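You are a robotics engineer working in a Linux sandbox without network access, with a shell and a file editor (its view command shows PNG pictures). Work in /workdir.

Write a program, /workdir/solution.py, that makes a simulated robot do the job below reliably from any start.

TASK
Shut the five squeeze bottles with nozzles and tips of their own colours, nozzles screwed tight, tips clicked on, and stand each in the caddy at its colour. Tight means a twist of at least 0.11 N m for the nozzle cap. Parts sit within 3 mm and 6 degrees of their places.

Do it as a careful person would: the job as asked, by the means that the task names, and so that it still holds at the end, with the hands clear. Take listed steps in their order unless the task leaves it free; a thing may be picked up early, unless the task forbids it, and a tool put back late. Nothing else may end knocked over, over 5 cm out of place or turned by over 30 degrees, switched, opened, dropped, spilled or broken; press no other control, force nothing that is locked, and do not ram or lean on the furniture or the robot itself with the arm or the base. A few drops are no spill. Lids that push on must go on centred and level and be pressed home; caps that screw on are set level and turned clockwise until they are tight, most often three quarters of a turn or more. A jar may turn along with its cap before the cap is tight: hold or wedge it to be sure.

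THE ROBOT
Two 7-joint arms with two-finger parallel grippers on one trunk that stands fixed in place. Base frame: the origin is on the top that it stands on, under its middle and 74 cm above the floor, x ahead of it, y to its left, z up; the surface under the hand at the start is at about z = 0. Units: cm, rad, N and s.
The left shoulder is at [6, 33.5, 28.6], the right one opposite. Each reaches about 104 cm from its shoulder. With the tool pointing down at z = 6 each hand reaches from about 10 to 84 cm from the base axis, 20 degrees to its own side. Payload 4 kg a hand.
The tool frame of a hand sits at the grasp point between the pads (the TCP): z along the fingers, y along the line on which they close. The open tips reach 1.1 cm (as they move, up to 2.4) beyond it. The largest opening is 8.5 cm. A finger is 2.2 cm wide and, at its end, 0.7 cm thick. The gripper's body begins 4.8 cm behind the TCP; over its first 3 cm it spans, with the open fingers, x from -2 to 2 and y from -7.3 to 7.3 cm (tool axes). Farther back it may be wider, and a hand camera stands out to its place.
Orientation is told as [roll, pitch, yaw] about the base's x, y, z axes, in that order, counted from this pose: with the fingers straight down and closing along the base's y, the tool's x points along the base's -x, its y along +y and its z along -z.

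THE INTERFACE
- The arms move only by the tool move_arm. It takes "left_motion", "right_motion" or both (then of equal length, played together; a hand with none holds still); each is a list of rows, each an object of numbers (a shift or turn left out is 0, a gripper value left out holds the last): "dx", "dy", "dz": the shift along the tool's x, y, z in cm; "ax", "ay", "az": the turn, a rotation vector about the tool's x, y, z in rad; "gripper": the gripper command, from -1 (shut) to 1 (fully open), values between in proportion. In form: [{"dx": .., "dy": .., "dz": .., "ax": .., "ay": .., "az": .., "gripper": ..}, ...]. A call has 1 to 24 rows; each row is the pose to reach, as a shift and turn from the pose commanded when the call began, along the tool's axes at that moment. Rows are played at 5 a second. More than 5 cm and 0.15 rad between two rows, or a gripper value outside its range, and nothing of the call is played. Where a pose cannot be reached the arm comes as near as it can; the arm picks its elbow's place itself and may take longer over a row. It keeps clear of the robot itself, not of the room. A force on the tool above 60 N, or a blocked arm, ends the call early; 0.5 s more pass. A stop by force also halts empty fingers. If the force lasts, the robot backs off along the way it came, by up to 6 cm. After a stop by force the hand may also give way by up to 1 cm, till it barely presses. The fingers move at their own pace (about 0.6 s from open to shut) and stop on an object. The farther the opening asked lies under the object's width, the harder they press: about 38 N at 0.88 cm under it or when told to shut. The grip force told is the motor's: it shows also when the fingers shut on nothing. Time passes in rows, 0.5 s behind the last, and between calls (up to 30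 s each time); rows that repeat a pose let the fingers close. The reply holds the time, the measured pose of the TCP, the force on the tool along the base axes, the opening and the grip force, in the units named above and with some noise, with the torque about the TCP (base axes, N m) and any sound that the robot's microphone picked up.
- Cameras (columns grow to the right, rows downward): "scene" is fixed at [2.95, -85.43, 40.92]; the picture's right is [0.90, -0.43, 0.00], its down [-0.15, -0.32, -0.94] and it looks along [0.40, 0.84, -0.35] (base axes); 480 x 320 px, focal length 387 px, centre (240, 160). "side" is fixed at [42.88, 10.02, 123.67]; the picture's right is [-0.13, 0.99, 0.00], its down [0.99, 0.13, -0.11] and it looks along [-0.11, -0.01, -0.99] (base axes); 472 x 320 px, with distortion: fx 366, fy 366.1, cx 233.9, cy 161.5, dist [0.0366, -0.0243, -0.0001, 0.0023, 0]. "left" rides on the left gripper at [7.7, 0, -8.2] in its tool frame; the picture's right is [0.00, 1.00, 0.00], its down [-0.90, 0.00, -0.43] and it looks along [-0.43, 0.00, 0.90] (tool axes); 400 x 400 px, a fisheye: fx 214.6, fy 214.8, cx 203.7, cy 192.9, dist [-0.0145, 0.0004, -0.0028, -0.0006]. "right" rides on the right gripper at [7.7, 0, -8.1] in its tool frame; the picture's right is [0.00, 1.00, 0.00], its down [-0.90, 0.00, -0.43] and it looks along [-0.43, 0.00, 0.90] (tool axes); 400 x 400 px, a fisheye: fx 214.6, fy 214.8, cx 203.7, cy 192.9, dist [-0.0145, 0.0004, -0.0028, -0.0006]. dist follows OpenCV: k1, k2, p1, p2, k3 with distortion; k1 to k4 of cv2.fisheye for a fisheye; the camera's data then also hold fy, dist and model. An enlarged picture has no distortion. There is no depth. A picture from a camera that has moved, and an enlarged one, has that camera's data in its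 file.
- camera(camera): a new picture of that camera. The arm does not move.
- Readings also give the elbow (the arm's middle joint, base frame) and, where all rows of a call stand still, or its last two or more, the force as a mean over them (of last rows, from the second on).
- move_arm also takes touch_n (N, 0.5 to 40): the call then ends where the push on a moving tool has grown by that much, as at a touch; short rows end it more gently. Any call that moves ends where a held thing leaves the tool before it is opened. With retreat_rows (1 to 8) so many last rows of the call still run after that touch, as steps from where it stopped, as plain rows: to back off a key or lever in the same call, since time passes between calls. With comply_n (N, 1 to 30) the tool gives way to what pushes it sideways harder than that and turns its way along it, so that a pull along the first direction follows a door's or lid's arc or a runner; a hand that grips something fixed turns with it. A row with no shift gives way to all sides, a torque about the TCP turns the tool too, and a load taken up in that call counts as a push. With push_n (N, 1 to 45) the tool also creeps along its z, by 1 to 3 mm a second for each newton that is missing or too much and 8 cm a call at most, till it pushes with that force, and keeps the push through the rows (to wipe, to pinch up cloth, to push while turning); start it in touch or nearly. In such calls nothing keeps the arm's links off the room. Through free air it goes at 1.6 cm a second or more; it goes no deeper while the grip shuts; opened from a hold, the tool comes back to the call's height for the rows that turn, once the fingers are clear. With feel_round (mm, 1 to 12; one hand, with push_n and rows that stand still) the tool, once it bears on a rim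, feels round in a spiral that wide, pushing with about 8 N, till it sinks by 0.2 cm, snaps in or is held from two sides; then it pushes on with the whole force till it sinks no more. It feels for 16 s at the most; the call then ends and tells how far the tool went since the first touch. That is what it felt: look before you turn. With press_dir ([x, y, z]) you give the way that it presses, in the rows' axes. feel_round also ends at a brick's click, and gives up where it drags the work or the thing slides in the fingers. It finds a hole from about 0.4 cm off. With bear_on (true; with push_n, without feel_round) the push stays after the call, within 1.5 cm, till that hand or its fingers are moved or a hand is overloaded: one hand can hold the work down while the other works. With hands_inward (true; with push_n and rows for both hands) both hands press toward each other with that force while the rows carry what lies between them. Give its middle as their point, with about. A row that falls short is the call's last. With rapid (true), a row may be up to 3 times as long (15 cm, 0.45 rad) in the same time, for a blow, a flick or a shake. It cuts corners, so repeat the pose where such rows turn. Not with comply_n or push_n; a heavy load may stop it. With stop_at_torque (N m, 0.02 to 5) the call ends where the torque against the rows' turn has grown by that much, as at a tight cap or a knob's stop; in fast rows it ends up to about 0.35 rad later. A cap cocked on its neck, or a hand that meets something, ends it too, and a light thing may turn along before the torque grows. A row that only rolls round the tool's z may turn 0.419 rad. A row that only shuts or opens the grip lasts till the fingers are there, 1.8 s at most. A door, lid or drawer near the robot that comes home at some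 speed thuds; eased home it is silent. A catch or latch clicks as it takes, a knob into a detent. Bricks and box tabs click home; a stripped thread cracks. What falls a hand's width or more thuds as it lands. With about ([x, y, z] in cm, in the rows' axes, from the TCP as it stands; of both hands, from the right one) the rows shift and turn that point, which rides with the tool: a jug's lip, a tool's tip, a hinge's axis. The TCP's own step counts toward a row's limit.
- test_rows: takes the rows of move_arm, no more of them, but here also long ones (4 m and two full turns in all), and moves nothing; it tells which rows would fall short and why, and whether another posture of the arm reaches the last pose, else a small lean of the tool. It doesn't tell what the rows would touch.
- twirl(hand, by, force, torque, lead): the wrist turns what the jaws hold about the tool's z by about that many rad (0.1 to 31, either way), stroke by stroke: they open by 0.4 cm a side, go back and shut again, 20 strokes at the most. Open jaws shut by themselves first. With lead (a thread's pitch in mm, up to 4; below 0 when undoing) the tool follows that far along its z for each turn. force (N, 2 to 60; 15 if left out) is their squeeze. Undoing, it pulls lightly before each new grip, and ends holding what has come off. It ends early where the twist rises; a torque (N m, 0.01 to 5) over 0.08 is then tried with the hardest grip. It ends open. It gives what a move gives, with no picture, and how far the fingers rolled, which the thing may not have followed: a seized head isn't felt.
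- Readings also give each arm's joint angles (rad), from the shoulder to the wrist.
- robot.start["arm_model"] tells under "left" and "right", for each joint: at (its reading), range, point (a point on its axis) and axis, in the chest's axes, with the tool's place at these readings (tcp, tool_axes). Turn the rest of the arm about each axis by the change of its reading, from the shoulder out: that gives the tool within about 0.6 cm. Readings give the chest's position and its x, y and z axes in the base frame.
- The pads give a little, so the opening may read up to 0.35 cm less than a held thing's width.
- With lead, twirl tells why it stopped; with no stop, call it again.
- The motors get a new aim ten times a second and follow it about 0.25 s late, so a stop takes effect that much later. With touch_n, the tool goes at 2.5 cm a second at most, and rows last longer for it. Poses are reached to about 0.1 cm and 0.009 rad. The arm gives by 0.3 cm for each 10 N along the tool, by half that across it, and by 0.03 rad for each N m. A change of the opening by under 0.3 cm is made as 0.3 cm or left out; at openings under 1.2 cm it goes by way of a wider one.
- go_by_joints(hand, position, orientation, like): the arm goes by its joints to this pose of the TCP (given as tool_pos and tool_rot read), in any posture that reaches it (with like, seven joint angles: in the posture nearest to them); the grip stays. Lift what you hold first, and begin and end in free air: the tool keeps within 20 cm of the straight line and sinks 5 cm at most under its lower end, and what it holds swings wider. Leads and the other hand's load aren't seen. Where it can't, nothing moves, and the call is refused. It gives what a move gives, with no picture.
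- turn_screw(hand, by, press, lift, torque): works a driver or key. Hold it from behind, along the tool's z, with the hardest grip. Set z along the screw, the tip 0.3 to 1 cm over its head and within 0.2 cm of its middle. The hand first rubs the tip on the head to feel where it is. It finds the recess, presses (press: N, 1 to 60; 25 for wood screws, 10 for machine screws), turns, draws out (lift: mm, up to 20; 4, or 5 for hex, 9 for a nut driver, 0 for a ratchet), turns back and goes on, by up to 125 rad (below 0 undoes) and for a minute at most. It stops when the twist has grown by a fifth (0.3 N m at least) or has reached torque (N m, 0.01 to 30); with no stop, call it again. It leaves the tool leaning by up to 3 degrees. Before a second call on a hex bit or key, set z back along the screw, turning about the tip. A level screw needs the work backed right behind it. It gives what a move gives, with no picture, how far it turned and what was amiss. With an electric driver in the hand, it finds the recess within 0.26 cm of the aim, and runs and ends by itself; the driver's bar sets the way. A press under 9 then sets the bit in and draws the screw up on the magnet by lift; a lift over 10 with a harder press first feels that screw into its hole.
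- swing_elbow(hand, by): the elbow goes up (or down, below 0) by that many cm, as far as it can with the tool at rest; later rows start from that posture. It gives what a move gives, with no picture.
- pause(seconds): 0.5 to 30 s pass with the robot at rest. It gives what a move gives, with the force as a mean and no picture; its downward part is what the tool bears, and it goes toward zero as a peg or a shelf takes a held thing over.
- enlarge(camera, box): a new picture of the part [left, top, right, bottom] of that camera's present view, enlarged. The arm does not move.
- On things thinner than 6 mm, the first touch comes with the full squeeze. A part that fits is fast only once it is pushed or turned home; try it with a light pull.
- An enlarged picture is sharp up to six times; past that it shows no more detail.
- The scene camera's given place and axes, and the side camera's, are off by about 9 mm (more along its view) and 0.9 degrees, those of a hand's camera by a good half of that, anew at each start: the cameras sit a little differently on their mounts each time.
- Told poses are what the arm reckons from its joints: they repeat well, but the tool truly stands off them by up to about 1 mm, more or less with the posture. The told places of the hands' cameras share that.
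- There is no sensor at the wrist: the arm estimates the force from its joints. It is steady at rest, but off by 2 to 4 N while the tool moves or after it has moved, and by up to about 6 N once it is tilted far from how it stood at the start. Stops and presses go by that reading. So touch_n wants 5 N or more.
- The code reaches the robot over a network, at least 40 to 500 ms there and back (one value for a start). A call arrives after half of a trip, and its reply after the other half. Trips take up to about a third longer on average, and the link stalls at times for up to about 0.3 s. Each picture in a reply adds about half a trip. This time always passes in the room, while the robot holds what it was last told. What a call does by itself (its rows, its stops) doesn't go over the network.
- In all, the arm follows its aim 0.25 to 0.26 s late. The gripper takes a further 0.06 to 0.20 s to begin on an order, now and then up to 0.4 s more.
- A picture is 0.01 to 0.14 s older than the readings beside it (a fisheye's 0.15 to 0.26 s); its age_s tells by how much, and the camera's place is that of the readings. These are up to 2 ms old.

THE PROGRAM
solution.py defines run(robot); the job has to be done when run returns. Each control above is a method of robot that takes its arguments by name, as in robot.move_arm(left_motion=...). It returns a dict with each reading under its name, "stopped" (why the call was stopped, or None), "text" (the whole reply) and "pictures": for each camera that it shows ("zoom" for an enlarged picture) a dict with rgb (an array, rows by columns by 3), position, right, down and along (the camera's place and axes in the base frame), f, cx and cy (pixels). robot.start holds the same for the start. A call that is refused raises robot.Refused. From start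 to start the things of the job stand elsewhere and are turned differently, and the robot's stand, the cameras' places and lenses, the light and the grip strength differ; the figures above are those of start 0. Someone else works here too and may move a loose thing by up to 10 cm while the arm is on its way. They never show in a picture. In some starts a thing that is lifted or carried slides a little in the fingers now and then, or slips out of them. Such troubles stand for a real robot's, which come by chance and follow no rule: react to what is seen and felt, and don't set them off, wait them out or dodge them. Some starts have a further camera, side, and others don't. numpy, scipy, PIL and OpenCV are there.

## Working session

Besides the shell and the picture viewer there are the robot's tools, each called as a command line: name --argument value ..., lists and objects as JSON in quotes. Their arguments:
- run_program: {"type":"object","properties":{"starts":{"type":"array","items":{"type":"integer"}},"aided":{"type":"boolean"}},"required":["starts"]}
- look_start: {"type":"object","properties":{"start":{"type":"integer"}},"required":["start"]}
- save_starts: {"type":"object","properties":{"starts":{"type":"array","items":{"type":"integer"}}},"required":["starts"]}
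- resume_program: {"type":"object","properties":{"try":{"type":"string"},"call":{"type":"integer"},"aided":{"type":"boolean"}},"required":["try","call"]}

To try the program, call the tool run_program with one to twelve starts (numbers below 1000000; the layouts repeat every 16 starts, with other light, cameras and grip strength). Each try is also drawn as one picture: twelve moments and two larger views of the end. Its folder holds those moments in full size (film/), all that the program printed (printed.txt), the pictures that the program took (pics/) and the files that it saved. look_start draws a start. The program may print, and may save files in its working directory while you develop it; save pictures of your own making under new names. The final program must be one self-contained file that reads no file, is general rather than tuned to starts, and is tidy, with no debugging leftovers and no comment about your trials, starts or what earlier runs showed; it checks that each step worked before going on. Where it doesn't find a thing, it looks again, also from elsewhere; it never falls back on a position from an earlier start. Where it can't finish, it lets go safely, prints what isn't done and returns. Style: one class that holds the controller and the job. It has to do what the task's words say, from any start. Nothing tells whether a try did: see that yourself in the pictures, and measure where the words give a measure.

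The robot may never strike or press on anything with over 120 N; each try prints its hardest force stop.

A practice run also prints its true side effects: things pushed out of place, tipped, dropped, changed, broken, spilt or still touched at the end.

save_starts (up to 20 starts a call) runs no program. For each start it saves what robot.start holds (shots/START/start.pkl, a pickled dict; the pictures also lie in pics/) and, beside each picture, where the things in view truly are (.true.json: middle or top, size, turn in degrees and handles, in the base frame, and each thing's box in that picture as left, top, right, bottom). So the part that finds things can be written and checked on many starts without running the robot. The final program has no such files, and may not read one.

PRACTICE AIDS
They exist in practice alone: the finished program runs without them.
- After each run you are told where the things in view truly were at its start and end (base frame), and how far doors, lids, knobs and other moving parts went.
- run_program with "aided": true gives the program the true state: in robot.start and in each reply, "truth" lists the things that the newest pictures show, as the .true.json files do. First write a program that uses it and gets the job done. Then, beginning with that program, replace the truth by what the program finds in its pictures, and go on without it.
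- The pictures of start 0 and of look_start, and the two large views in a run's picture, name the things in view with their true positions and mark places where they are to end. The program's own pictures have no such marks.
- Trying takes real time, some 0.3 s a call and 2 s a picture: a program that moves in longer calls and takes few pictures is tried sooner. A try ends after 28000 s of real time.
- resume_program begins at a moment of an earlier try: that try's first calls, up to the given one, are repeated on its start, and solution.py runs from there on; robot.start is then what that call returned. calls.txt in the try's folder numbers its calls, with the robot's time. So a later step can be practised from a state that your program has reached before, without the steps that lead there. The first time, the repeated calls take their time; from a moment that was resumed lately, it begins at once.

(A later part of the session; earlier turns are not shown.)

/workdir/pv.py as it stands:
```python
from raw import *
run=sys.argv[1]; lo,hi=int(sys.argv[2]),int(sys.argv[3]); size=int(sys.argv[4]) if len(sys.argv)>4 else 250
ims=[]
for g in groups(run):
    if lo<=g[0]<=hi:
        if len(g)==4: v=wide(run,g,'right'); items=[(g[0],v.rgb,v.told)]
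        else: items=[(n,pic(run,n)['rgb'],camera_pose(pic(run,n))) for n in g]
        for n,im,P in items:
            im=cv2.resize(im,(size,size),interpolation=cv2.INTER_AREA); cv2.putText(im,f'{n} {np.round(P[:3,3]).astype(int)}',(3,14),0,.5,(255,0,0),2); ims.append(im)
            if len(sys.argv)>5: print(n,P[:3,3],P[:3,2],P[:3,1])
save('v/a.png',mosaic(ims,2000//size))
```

View /workdir/v/a.png

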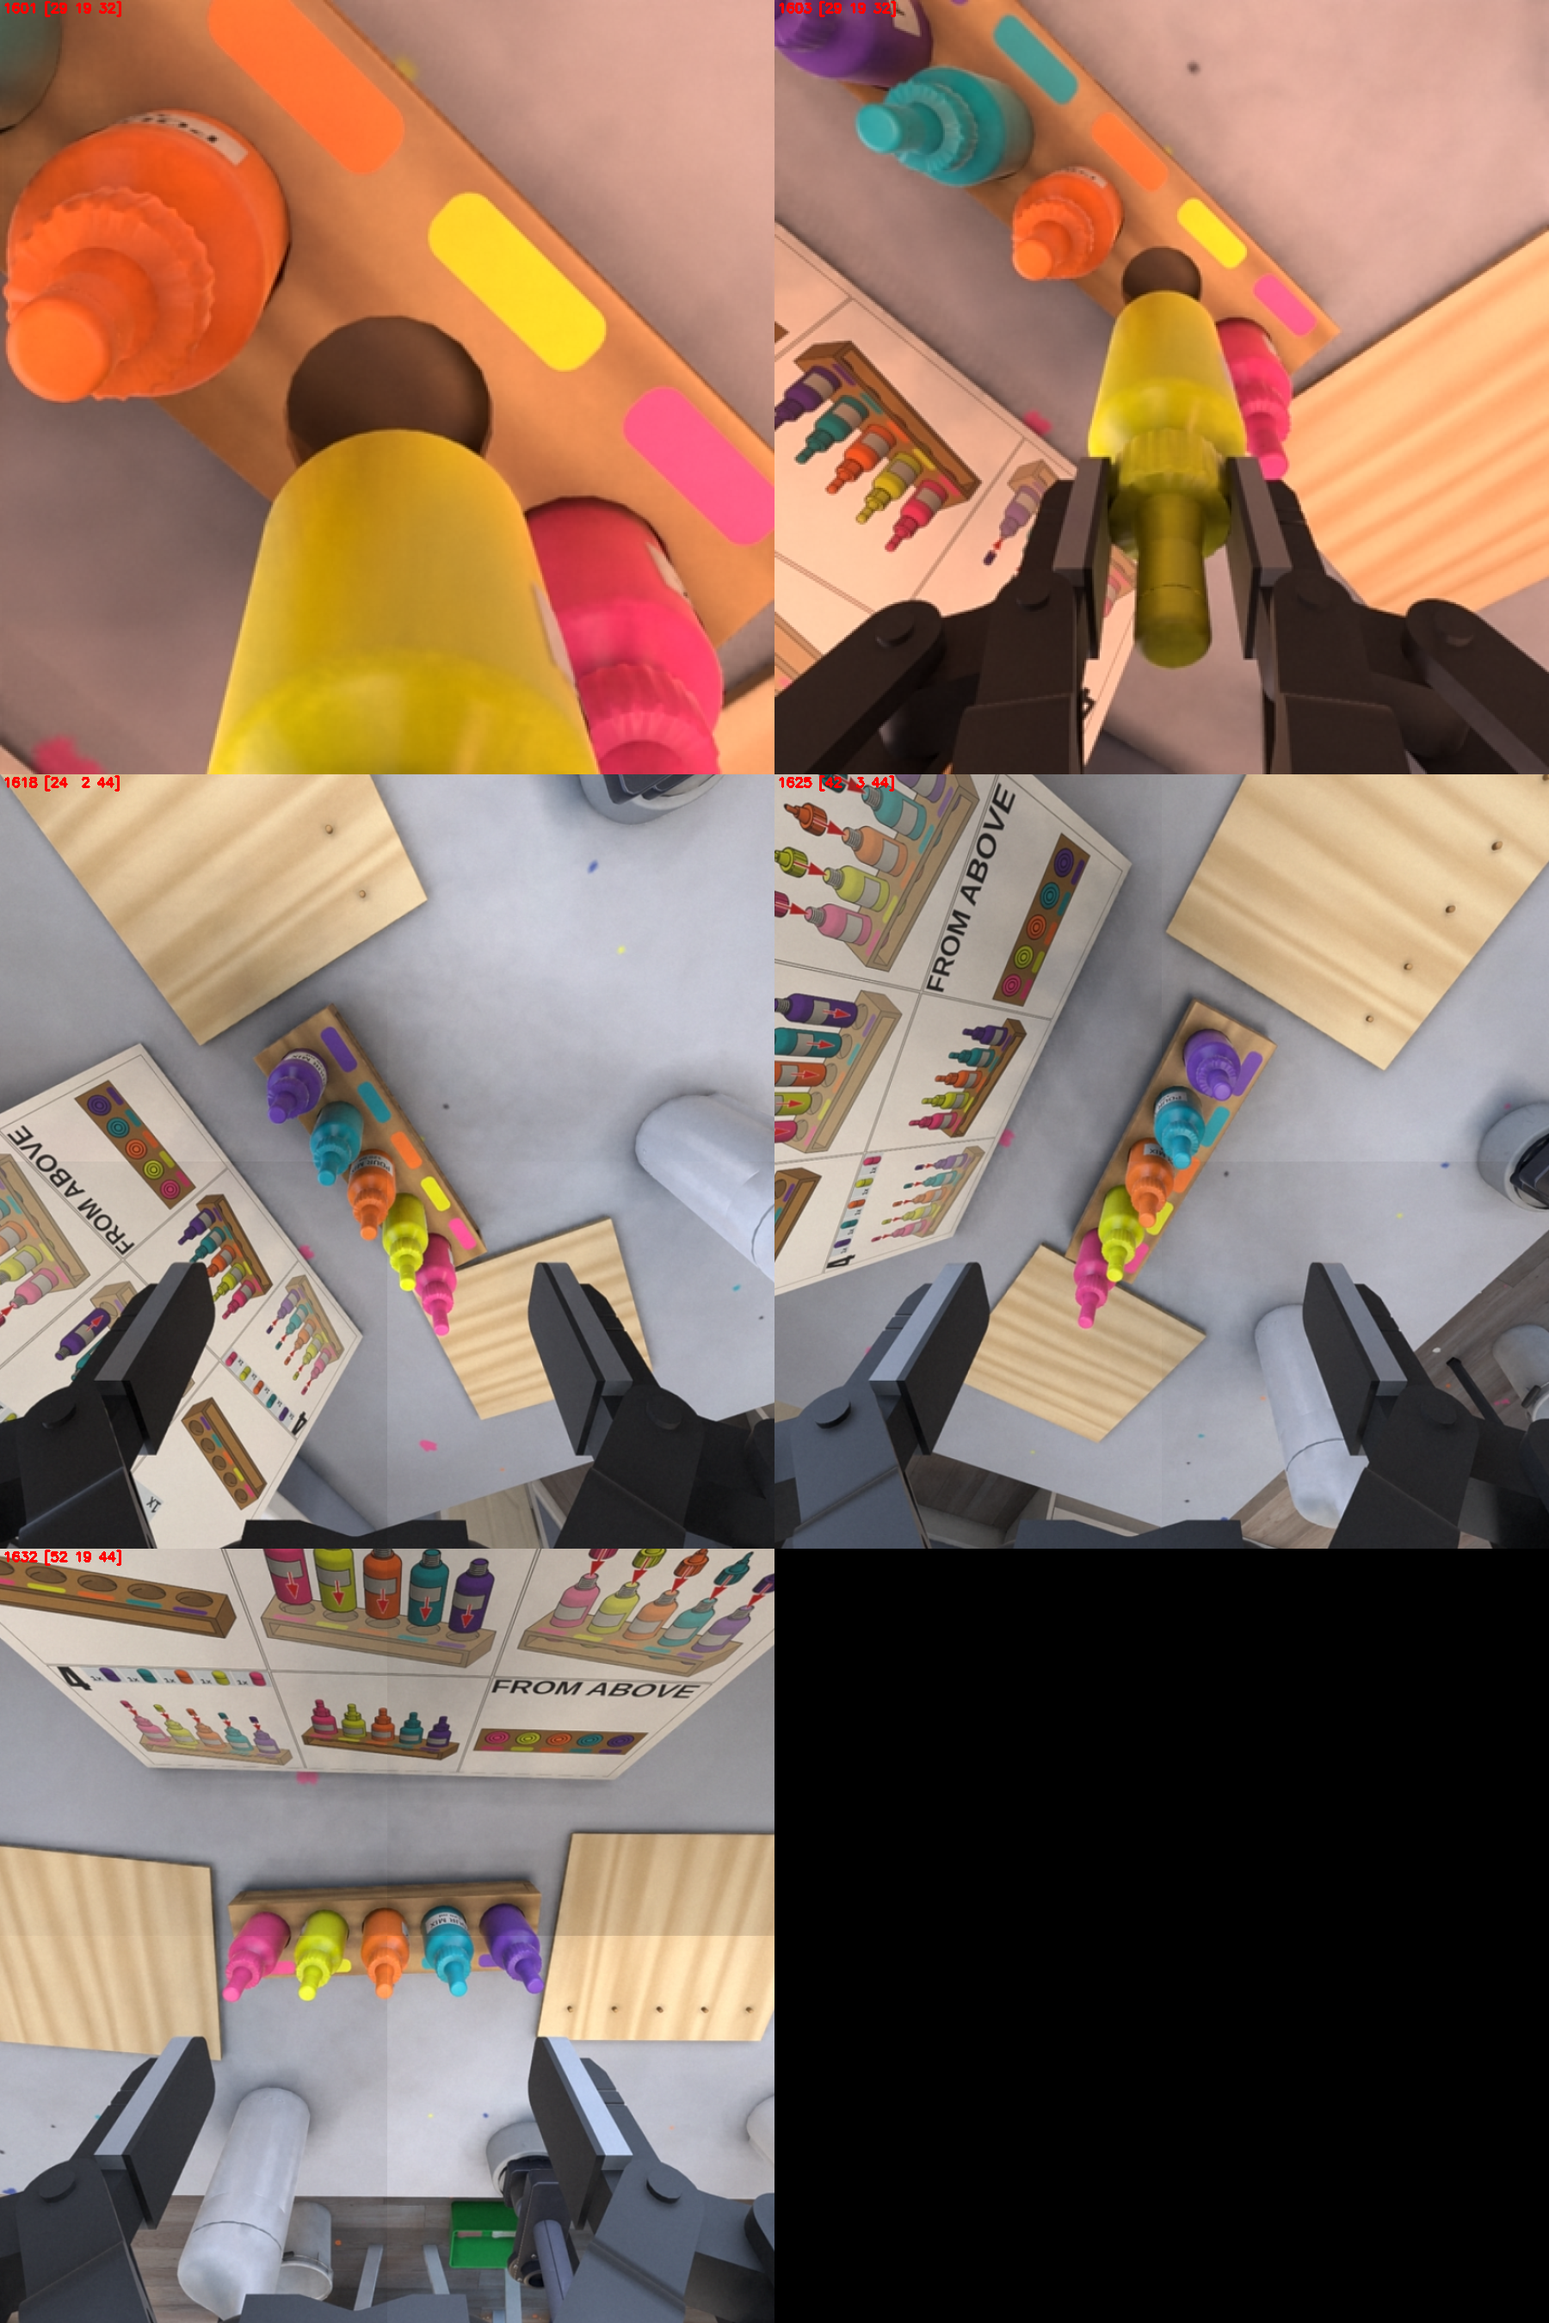

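```bash
cd /workdir && export OMP_NUM_THREADS=1 OPENBLAS_NUM_THREADS=1 && grep -n "s move_arm" runs/052_start4019/calls.txt | awk '$2>1700 && $2<1710' | head -2; python pv.py 052_start4019 1130 1290 330
```

```text
1115:1115 1701.6 s move_arm
1116:1116 1703.0 s move_arm
```

View /workdir/v/a.png

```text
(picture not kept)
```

```bash
cd /workdir && wc -l src/*.py && cat src/00_head.py src/10_geom.py
```

```text
   190 src/00_head.py
   185 src/10_geom.py
   375 src/20_arm.py
   432 src/30_see.py
   203 src/35_stock.py
   274 src/40_hand.py
   456 src/50_job.py
   116 src/90_debug.py
  2231 total
"""Shuts five squeeze bottles with their nozzles and tips and stands them in the caddy.

Lengths are in cm and poses are 4 x 4 matrices in the base frame.  A bottle, a nozzle
and a tip are solids of revolution, told by the middle of their lower end (``base``)
and the direction to their upper end (``axis``).
"""
import contextlib
import functools
import itertools
import warnings
from collections import deque
from types import SimpleNamespace as Record

import cv2
import numpy as np
from scipy.ndimage import map_coordinates
from scipy.optimize import least_squares
from scipy.spatial import cKDTree
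from scipy.spatial.transform import Rotation

HANDS = ('left', 'right')
SIDE = {'left': 1, 'right': -1}
OTHER = {'left': 'right', 'right': 'left'}
UP = np.array([0., 0., 1.])
FINGERS_DOWN = np.diag([-1., 1., -1.])
CIRCLE = np.array([(np.cos(a), np.sin(a), 0.) for a in np.arange(72) * np.pi / 36])

# The arms
UPPER_ARM, FOREARM, WRIST_TO_TCP = 42.08, 31.44, 30.95
JOINT_SIGNS = {'left': np.array([-1, 1, 1, 1, 1, 1, 1]), 'right': np.array([1, 1, -1, 1, -1, 1, -1])}
SWINGS, BRANCHES = np.tile(np.linspace(-1.35, 1.35, 13), 2), np.repeat([1, -1], 13)
LINK_RADIUS, LINK_MARGIN, PAD_MARGIN, BODY_MARGIN = 4.8, 5.6, .15, .7
FULL_OPENING = 8.5
MAST_BRACKET = (4., 0.), 4.1, 11.   # middle, radius and height of a plate that juts out of the robot's mast
REARMOST = -22.                     # detours keep the hands ahead of this x, since the room behind is never looked at
LENS = np.array([7.7, 0., -8.2])
LENS_SLANT = np.radians(25.5)

# Paint colours: the usual hue, and the least saturation by hue, both in plain and in burnt-out parts of a picture
COLOURS = {'pink': Record(hue=-20, plain={-52: .45, -42: .34, 4: .36}, burnt={-63: .18, 0: .22}),
           'yellow': Record(hue=63, plain={47: .45, 82: .45}, burnt={54: .5, 58: .4, 62: .3, 82: .3}),
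           'orange': Record(hue=17, plain={7: .45, 23: .45, 26.5: .56, 28: .8}, burnt={7: .4, 29: .4, 33: .56, 40: .52, 53: .42}),
           'teal': Record(hue=180, plain={160: .36, 202: .36}, burnt={160: .22, 200: .22}),
           'purple': Record(hue=280, plain={244: .36, 250: .29, 308: .29}, burnt={250: .25, 297: .22})}

# Convex pieces of each kind of thing, as circles (height, radius) about its axis
SHAPES = {'bottle': [[(0, 1.9), (.15, 2.05), (8.3, 2.05), (9.25, 1.15)], [(9.2, 1.15), (9.47, 1.15)]],
          'nozzle': [[(0, 1.36), (.08, 1.4), (1.5, 1.4), (1.62, 1.27)], [(1.6, .68), (2.72, .53)],
                     [(2.7, .29), (3.8, .29), (4, .17)]],
          'tip': [[(0, .58), (.07, .65), (1.68, .65), (1.83, .58), (1.9, .44)]]}
NECK = [(9.4, .95), (11, .95)]
LENGTH = {'bottle': 11., 'nozzle': 4., 'tip': 1.9}
RADIUS = {'bottle': 2.05, 'nozzle': 1.4, 'tip': .65}
PICTURE_AREA = {'bottle': (9, 70), 'nozzle': (3.3, 13), 'tip': (.9, 4.6)}
TIP_SEAM = 1.22

# What can sit on a bottle, with its height over the bottle's foot
LOOSE_NOZZLE, TIGHT_NOZZLE = ('nozzle', 10.25), ('nozzle', 9.65)
LOOSE_TIP, CLICKED_TIP = ('tip', 12.55), ('tip', 12.45)

# The furniture
CADDY_SIZE = np.array([29.2, 8., 4.2])
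CADDY_FLOOR, HOLE_RADIUS, HOLE_PITCH, LABEL_TO_HOLE, HOLE_TO_MIDDLE = 1., 2.17, 5.5, 3.72, 1.1
LEAFLET_SIZE = (42., 19.3, 27.)
SILL_DEPTH, SILL_HEIGHT = 6., 14.5
BOARD_SIZE = np.array([24., 26.])
BOARD_HEIGHT, PEG_HEIGHT, PEG_PITCH = .9, 1.1, 5.05

# The left hand holds a bottle this high over its foot, and that foot at this place, for the right hand to work on
HOLD_HEIGHT = 4.8
WORK_FOOT = np.array([31., -10., 20.])

# Screwing a nozzle on: cm a turn, the least rad down the whole thread, rad a stroke, and the N m that end a stroke
THREAD_PITCH, THREAD_ANGLE, STROKE, TIGHTENING_TORQUE = .3, 11.8, 4.7, .3

# What the left camera looks at in a survey (x, y), from which azimuth and how slanted; the right one mirrors it
SURVEY = [(54, 12, 180, 28), (59, 36, -175, 30), (40, 58, -150, 6), (14, 52, -85, -14),
          (22, 54, -115, 14), (18, 18, -50, 14), (28, 18, 170, 14)]

# The height map of the table top
CELL, MAP_CORNER, MAP_SHAPE = .2, np.array([-30., -105.]), (600, 1050)


def unit(v):
    return v / np.linalg.norm(v, axis=-1, keepdims=True)


def heading(azimuth):
    return np.array([np.cos(azimuth), np.sin(azimuth), 0.])


def azimuth_of(v):
    return np.arctan2(v[1], v[0])


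def turn(rotvec):
    return Rotation.from_rotvec(rotvec).as_matrix()


def turns(axis, angles):
    """Rotation matrices about a coordinate axis, for an array of angles."""
    i, j = (axis + 1) % 3, (axis + 2) % 3
    out = np.zeros(np.shape(angles) + (3, 3))
    out[..., axis, axis] = 1
    out[..., i, i] = out[..., j, j] = np.cos(angles)
    out[..., j, i] = np.sin(angles)
    out[..., i, j] = -np.sin(angles)
    return out


def pose_of(position, axes=np.eye(3)):
    pose = np.eye(4)
    pose[:3, :3], pose[:3, 3] = axes, position
    return pose


def camera_pose(picture):
    return pose_of(picture['position'], np.column_stack([picture['right'], picture['down'], picture['along']]))


def shifted(pose, by):
    return pose_of(pose[:3, 3] + by, pose[:3, :3])


def backed(pose, by):
    return shifted(pose, -by * pose[:3, 2])


def carried(poses, points):
    """Points given in the frame of one pose or of many, in the base frame."""
    return points @ np.swapaxes(poses[..., :3, :3], -1, -2) + poses[..., None, :3, 3]


def tool_axes(azimuth, tilt=0.):
    """Fingers down with the camera toward the azimuth; a tilt leans the hand to that side."""
    out = heading(azimuth)
    x, z = np.cos(tilt) * out - np.sin(tilt) * UP, -np.sin(tilt) * out - np.cos(tilt) * UP
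    return np.column_stack([x, np.cross(z, x), z])


HOLD_POSE = backed(pose_of(WORK_FOOT + HOLD_HEIGHT * UP, tool_axes(np.radians(-115), -np.pi / 2)), .5)


def viewpoint(target, azimuth, slant, distance):
    """The tool pose whose camera looks at the target from that azimuth, slanted from above."""
    axes = tool_axes(azimuth, slant - LENS_SLANT)
    lens = target + distance * (np.sin(slant) * heading(azimuth) + np.cos(slant) * UP)
    return pose_of(lens - axes @ LENS, axes)


def between(corners):
    """Joint angles in small steps along straight legs."""
    return np.concatenate([np.linspace(a, b, 3 + int(np.abs(b - a).max() / .15 + np.abs(b - a)[:6].max() / .1))
                           for a, b in zip(corners, corners[1:])])


def finger_reach(opening):
    """How far the fingers reach past the TCP."""
    return np.interp(opening, [1.3, 2.8, 4.2, 6, 8.5], [2.4, 2.35, 2.2, 1.88, 1.1])


@functools.lru_cache(256)
def hand_points(opening):
    """Points in the tool frame on the two pads, and on the rest of the hand."""
    def sheet(xs, corners, spacing):
        line = np.concatenate([np.linspace(a, b, 2 + int(np.linalg.norm(np.subtract(b, a)) / spacing))
                               for a, b in zip(corners, corners[1:])])
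        return np.array([(x, side * y, z) for x in xs for y, z in line for side in (-1, 1)])

    def block(xs, y, z_low, z_high):
        return sheet(xs, [(0, z_low), (y, z_low), (y, z_high), (0, z_high)], 1.5)

    half, end = opening / 2, finger_reach(opening)
    pads = np.r_[sheet(np.linspace(-1.1, 1.1, 5), [(half, end), (half + .65, end)], .4),
                 sheet((-1.1, 0, 1.1), [(half, end - 3.7), (half, end), (half + .65, end), (half + .65, end - .6),
                                        (half + 1.4, end - .7), (half + 1.4, end - 3.7)], .6)]
    rings = [(radius * np.cos(a), radius * np.sin(a), z) for a in np.arange(16) * np.pi / 8
             for radius, z in ((3.75, -9.5), (3.75, -11), (4.6, -13))]
    body = np.concatenate([
        sheet((-1.9, 0, 1.9), [(half + 1.4, end - 3.7), (half + 3.4, end - 5), (6.3 + .13 * opening, -7.2), (3.75, -10)], 1.3),
        sheet((-2, 0, 2), [(half, end - 4.5), (min(half, 1.5), -4.8), (0, -4.8)], 1.3), rings,
        block((6.7, 8.3, 10), 1.5, -12, -8.2), block((5, 6.6, 8.2), 4.6, -17, -13.6), block((-5.3, -3.8), 2.5, -12.6, -8.2)])
    return pads, body


def in_hand(points, opening):
    """Whether points in the tool frame lie within the fingers or the gripper's body."""
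    x, y, z = np.abs(points[..., 0]), np.abs(points[..., 1]) - opening / 2, points[..., 2] - finger_reach(opening)
    return (((x < 1.2) & (y > 0) & (y < 1.5) & (z < .1) & (z > -4))
            | ((x < 2) & (y < 3.4) & (z < -3.7) & (z > -16) & ((y > 0) | (points[..., 2] < -4.8))))


def colour_cast(rgb):
    """A camera's gains for red, green and blue, from what is nearly grey in its picture."""
    pixels = rgb.reshape(-1, 3) + np.float32(1)
    low, high = pixels.min(1), pixels.max(1)
    grey = np.r_[pixels[(low > 60) & (high < 245) & (low > .7 * high)], np.ones((1, 3))]
    return np.float32(np.median(grey / grey[:, 1:2], 0) / [1, 1, 1.02])


def paint_masks(rgb, cast):
    """For each colour, where the picture shows it."""
    smooth = cv2.GaussianBlur(rgb.astype(np.float32) / 255, (0, 0), .7)
    burnt = smooth.max(-1) > .97
    hue, saturation, value = cv2.split(cv2.cvtColor(np.where(burnt[..., None], smooth, smooth / cast), cv2.COLOR_RGB2HSV))

    def within(limits):
        return saturation > np.interp((hue - min(limits)) % 360 + min(limits), list(limits), list(limits.values()), right=2)

    return {colour: cv2.morphologyEx(np.uint8(np.where(burnt, within(paint.burnt), within(paint.plain)) & (value > .1)),
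                                     cv2.MORPH_OPEN, np.ones((3, 3), np.uint8)) for colour, paint in COLOURS.items()}


def softened(errors):
    """Residuals for a least-squares fit in which outliers weigh little."""
    return np.sign(errors) * np.sqrt(np.log1p(errors ** 2))


def passing(point, origins, rays):
    """How near the rays pass the point."""
    return np.linalg.norm(np.cross(point - origins, rays), axis=-1)


def meet(origin_a, ray_a, origin_b, ray_b):
    """Where two rays come nearest, and by how much they miss each other."""
    normal = np.cross(ray_a, ray_b)
    size = np.maximum(np.linalg.norm(normal, axis=-1, keepdims=True), 1e-6)
    gap = origin_b - origin_a
    far = np.sum(np.cross(gap, ray_b) * normal, -1, keepdims=True) / size ** 2
    miss = np.sum(gap * normal, -1, keepdims=True) / size
    return origin_a + far * ray_a + miss * normal / size / 2, miss[..., 0]


def ray_distance(origins, rays, base, axis, pieces):
    """By how much each ray passes the outline of a solid of revolution; below zero inside it."""
    cosine = rays @ axis
    sine = np.sqrt(np.maximum(1 - cosine ** 2, 1e-9))
    offset = origins - base
    offset = offset - np.sum(offset * rays, -1, keepdims=True) * rays
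    along = offset @ axis / sine
    across = np.sqrt(np.maximum(np.sum(offset ** 2, -1) - along ** 2, 0))
    angle = np.radians(np.r_[-90, -87:-80:4, -76:-10:7, -8, -4, 0, 4, 8, 13:80:7, 83, 87, 90])
    rise, run = np.sin(angle), np.cos(angle)
    place = across[:, None] * run + along[:, None] * rise
    stretch = np.sqrt(run ** 2 + cosine[:, None] ** 2 * rise ** 2)
    climb = sine[:, None] * rise
    return np.min([(place - np.max([h * climb + r * stretch for h, r in piece], 0)).max(1) for piece in pieces], 0)


def frame_about(axis):
    """Axes whose z is the given direction and whose y is level."""
    y = unit(np.cross(UP, axis)) if abs(axis[2]) < .9999 else np.array([0., 1., 0.])
    x = unit(np.cross(y, axis))
    return np.column_stack([x, np.cross(axis, x), axis])


def thing_of(kind, colour, base, axis, mounted=()):
    """A bottle, nozzle or tip; mounted lists the (kind, height) of what sits on a bottle."""
    return Record(kind=kind, colour=colour, base=np.array(base, float), axis=np.array(axis, float), mounted=list(mounted))


def moved(thing, pose):
    return thing_of(thing.kind, thing.colour, carried(pose, thing.base[None])[0], pose[:3, :3] @ thing.axis, thing.mounted)


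def middle(thing):
    return thing.base + thing.axis * {'bottle': 4.6, 'nozzle': 1.25, 'tip': .95}[thing.kind]


def pointed(thing, axis):
    """The thing turned about its middle."""
    return thing_of(thing.kind, thing.colour, middle(thing) - axis * np.linalg.norm(middle(thing) - thing.base), axis, thing.mounted)


def levelled(thing):
    """The thing standing straight or lying flat, if it nearly does."""
    if abs(thing.axis[2]) > .97:
        return pointed(thing, UP * np.sign(thing.axis[2]))
    if abs(thing.axis[2]) < {'bottle': .1, 'nozzle': .15, 'tip': .3}[thing.kind]:
        return pointed(thing, heading(azimuth_of(thing.axis)))
    return thing


def look_alikes(thing):
    """The ways of lying that are easily taken for each other: end for end, or a nozzle tipped onto its spout."""
    if stands(thing) or thing.kind == 'tip':
        return [thing]
    flat = heading(azimuth_of(thing.axis))
    if thing.kind == 'nozzle':
        return [pointed(thing, axis) for axis in (flat, unit(flat - .49 * UP), -flat)]
    return [thing, pointed(thing, -thing.axis)]


def between_pads(held, play=0.):
    """A thing in the tool frame as the shut pads settle it: flat against them, and in their middle but for their play."""
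    flat = pointed(held, unit(held.axis * ([1, 0, 1] if abs(held.axis[1]) < .8 else [0, 1, 0])))
    aside = middle(held)[1]
    return moved(flat, pose_of([0, np.clip(aside, -play, play) - aside, 0]))


def taken_apart(bottle):
    """The bottle without its topmost part, and that part."""
    *rest, (kind, height) = bottle.mounted
    return [thing_of('bottle', bottle.colour, bottle.base, bottle.axis, rest),
            thing_of(kind, bottle.colour, bottle.base + height * bottle.axis, bottle.axis)]


def stands(thing):
    return abs(thing.axis[2]) > .8


def key_of(thing):
    return thing.kind, thing.colour


def painted_pieces(thing):
    return [[(h + height, r) for h, r in piece] for kind, height in [(thing.kind, 0)] + thing.mounted for piece in SHAPES[kind]]


def surface(thing, spacing):
    """Points that cover the thing's skin."""
    rings = []
    for piece in painted_pieces(thing) + [NECK] * (thing.kind == 'bottle'):
        corners = np.array([(piece[0][0], 0), *piece, (piece[-1][0], 0)])
        for a, b in zip(corners, corners[1:]):
            for height, radius in np.linspace(a, b, 1 + int(np.linalg.norm(b - a) / spacing), endpoint=False):
                angles = np.linspace(0, 2 * np.pi, 4 + int(6.3 * radius / spacing), endpoint=False)
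                rings.append(np.c_[radius * np.cos(angles), radius * np.sin(angles), np.full(len(angles), height)])
    return carried(pose_of(thing.base, frame_about(thing.axis)), np.concatenate(rings))


def lowest(thing):
    """The height of the thing's lowest point."""
    return thing.base[2] + min(h * thing.axis[2] - r * np.hypot(*thing.axis[:2]) for piece in painted_pieces(thing) for h, r in piece)


def off_axis(point, thing):
    """Where a point lies along the thing's axis, and its offset from that axis."""
    along = (point - thing.base) @ thing.axis
    return along, point - thing.base - along * thing.axis


def anyhow(hand, held):
    """Accepts any grasp."""
    return True


def angle_between(a, b):
    return np.arccos(np.clip(a @ b, -1, 1))


def turn_between(a, b):
    """The least turn that takes one direction into another."""
    return turn(unit(np.cross(a, b) + 1e-12) * angle_between(a, b))


def cells(points):
    index = np.clip(np.rint((points[..., :2] - MAP_CORNER) / CELL).astype(int), 0, np.array(MAP_SHAPE) - 1)
    return index[..., 0], index[..., 1]


def map_points():
    return MAP_CORNER + CELL * np.stack(np.indices(MAP_SHAPE), -1)


def swollen(heights, margin):
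    """A height map grown by a margin, to all sides and upward."""
    sizes = {tuple(1 + 2 * np.ceil(margin / CELL * heading(a)[:2] - .3).astype(int)) for a in (.26, .79, 1.31)}
    return margin + np.max([cv2.dilate(heights, np.ones(size, np.uint8)) for size in sizes], 0)


def pillar(centre, radius, height):
    return np.float32(np.where(np.linalg.norm(map_points() - centre[:2], axis=-1) < radius, height, -10))
```

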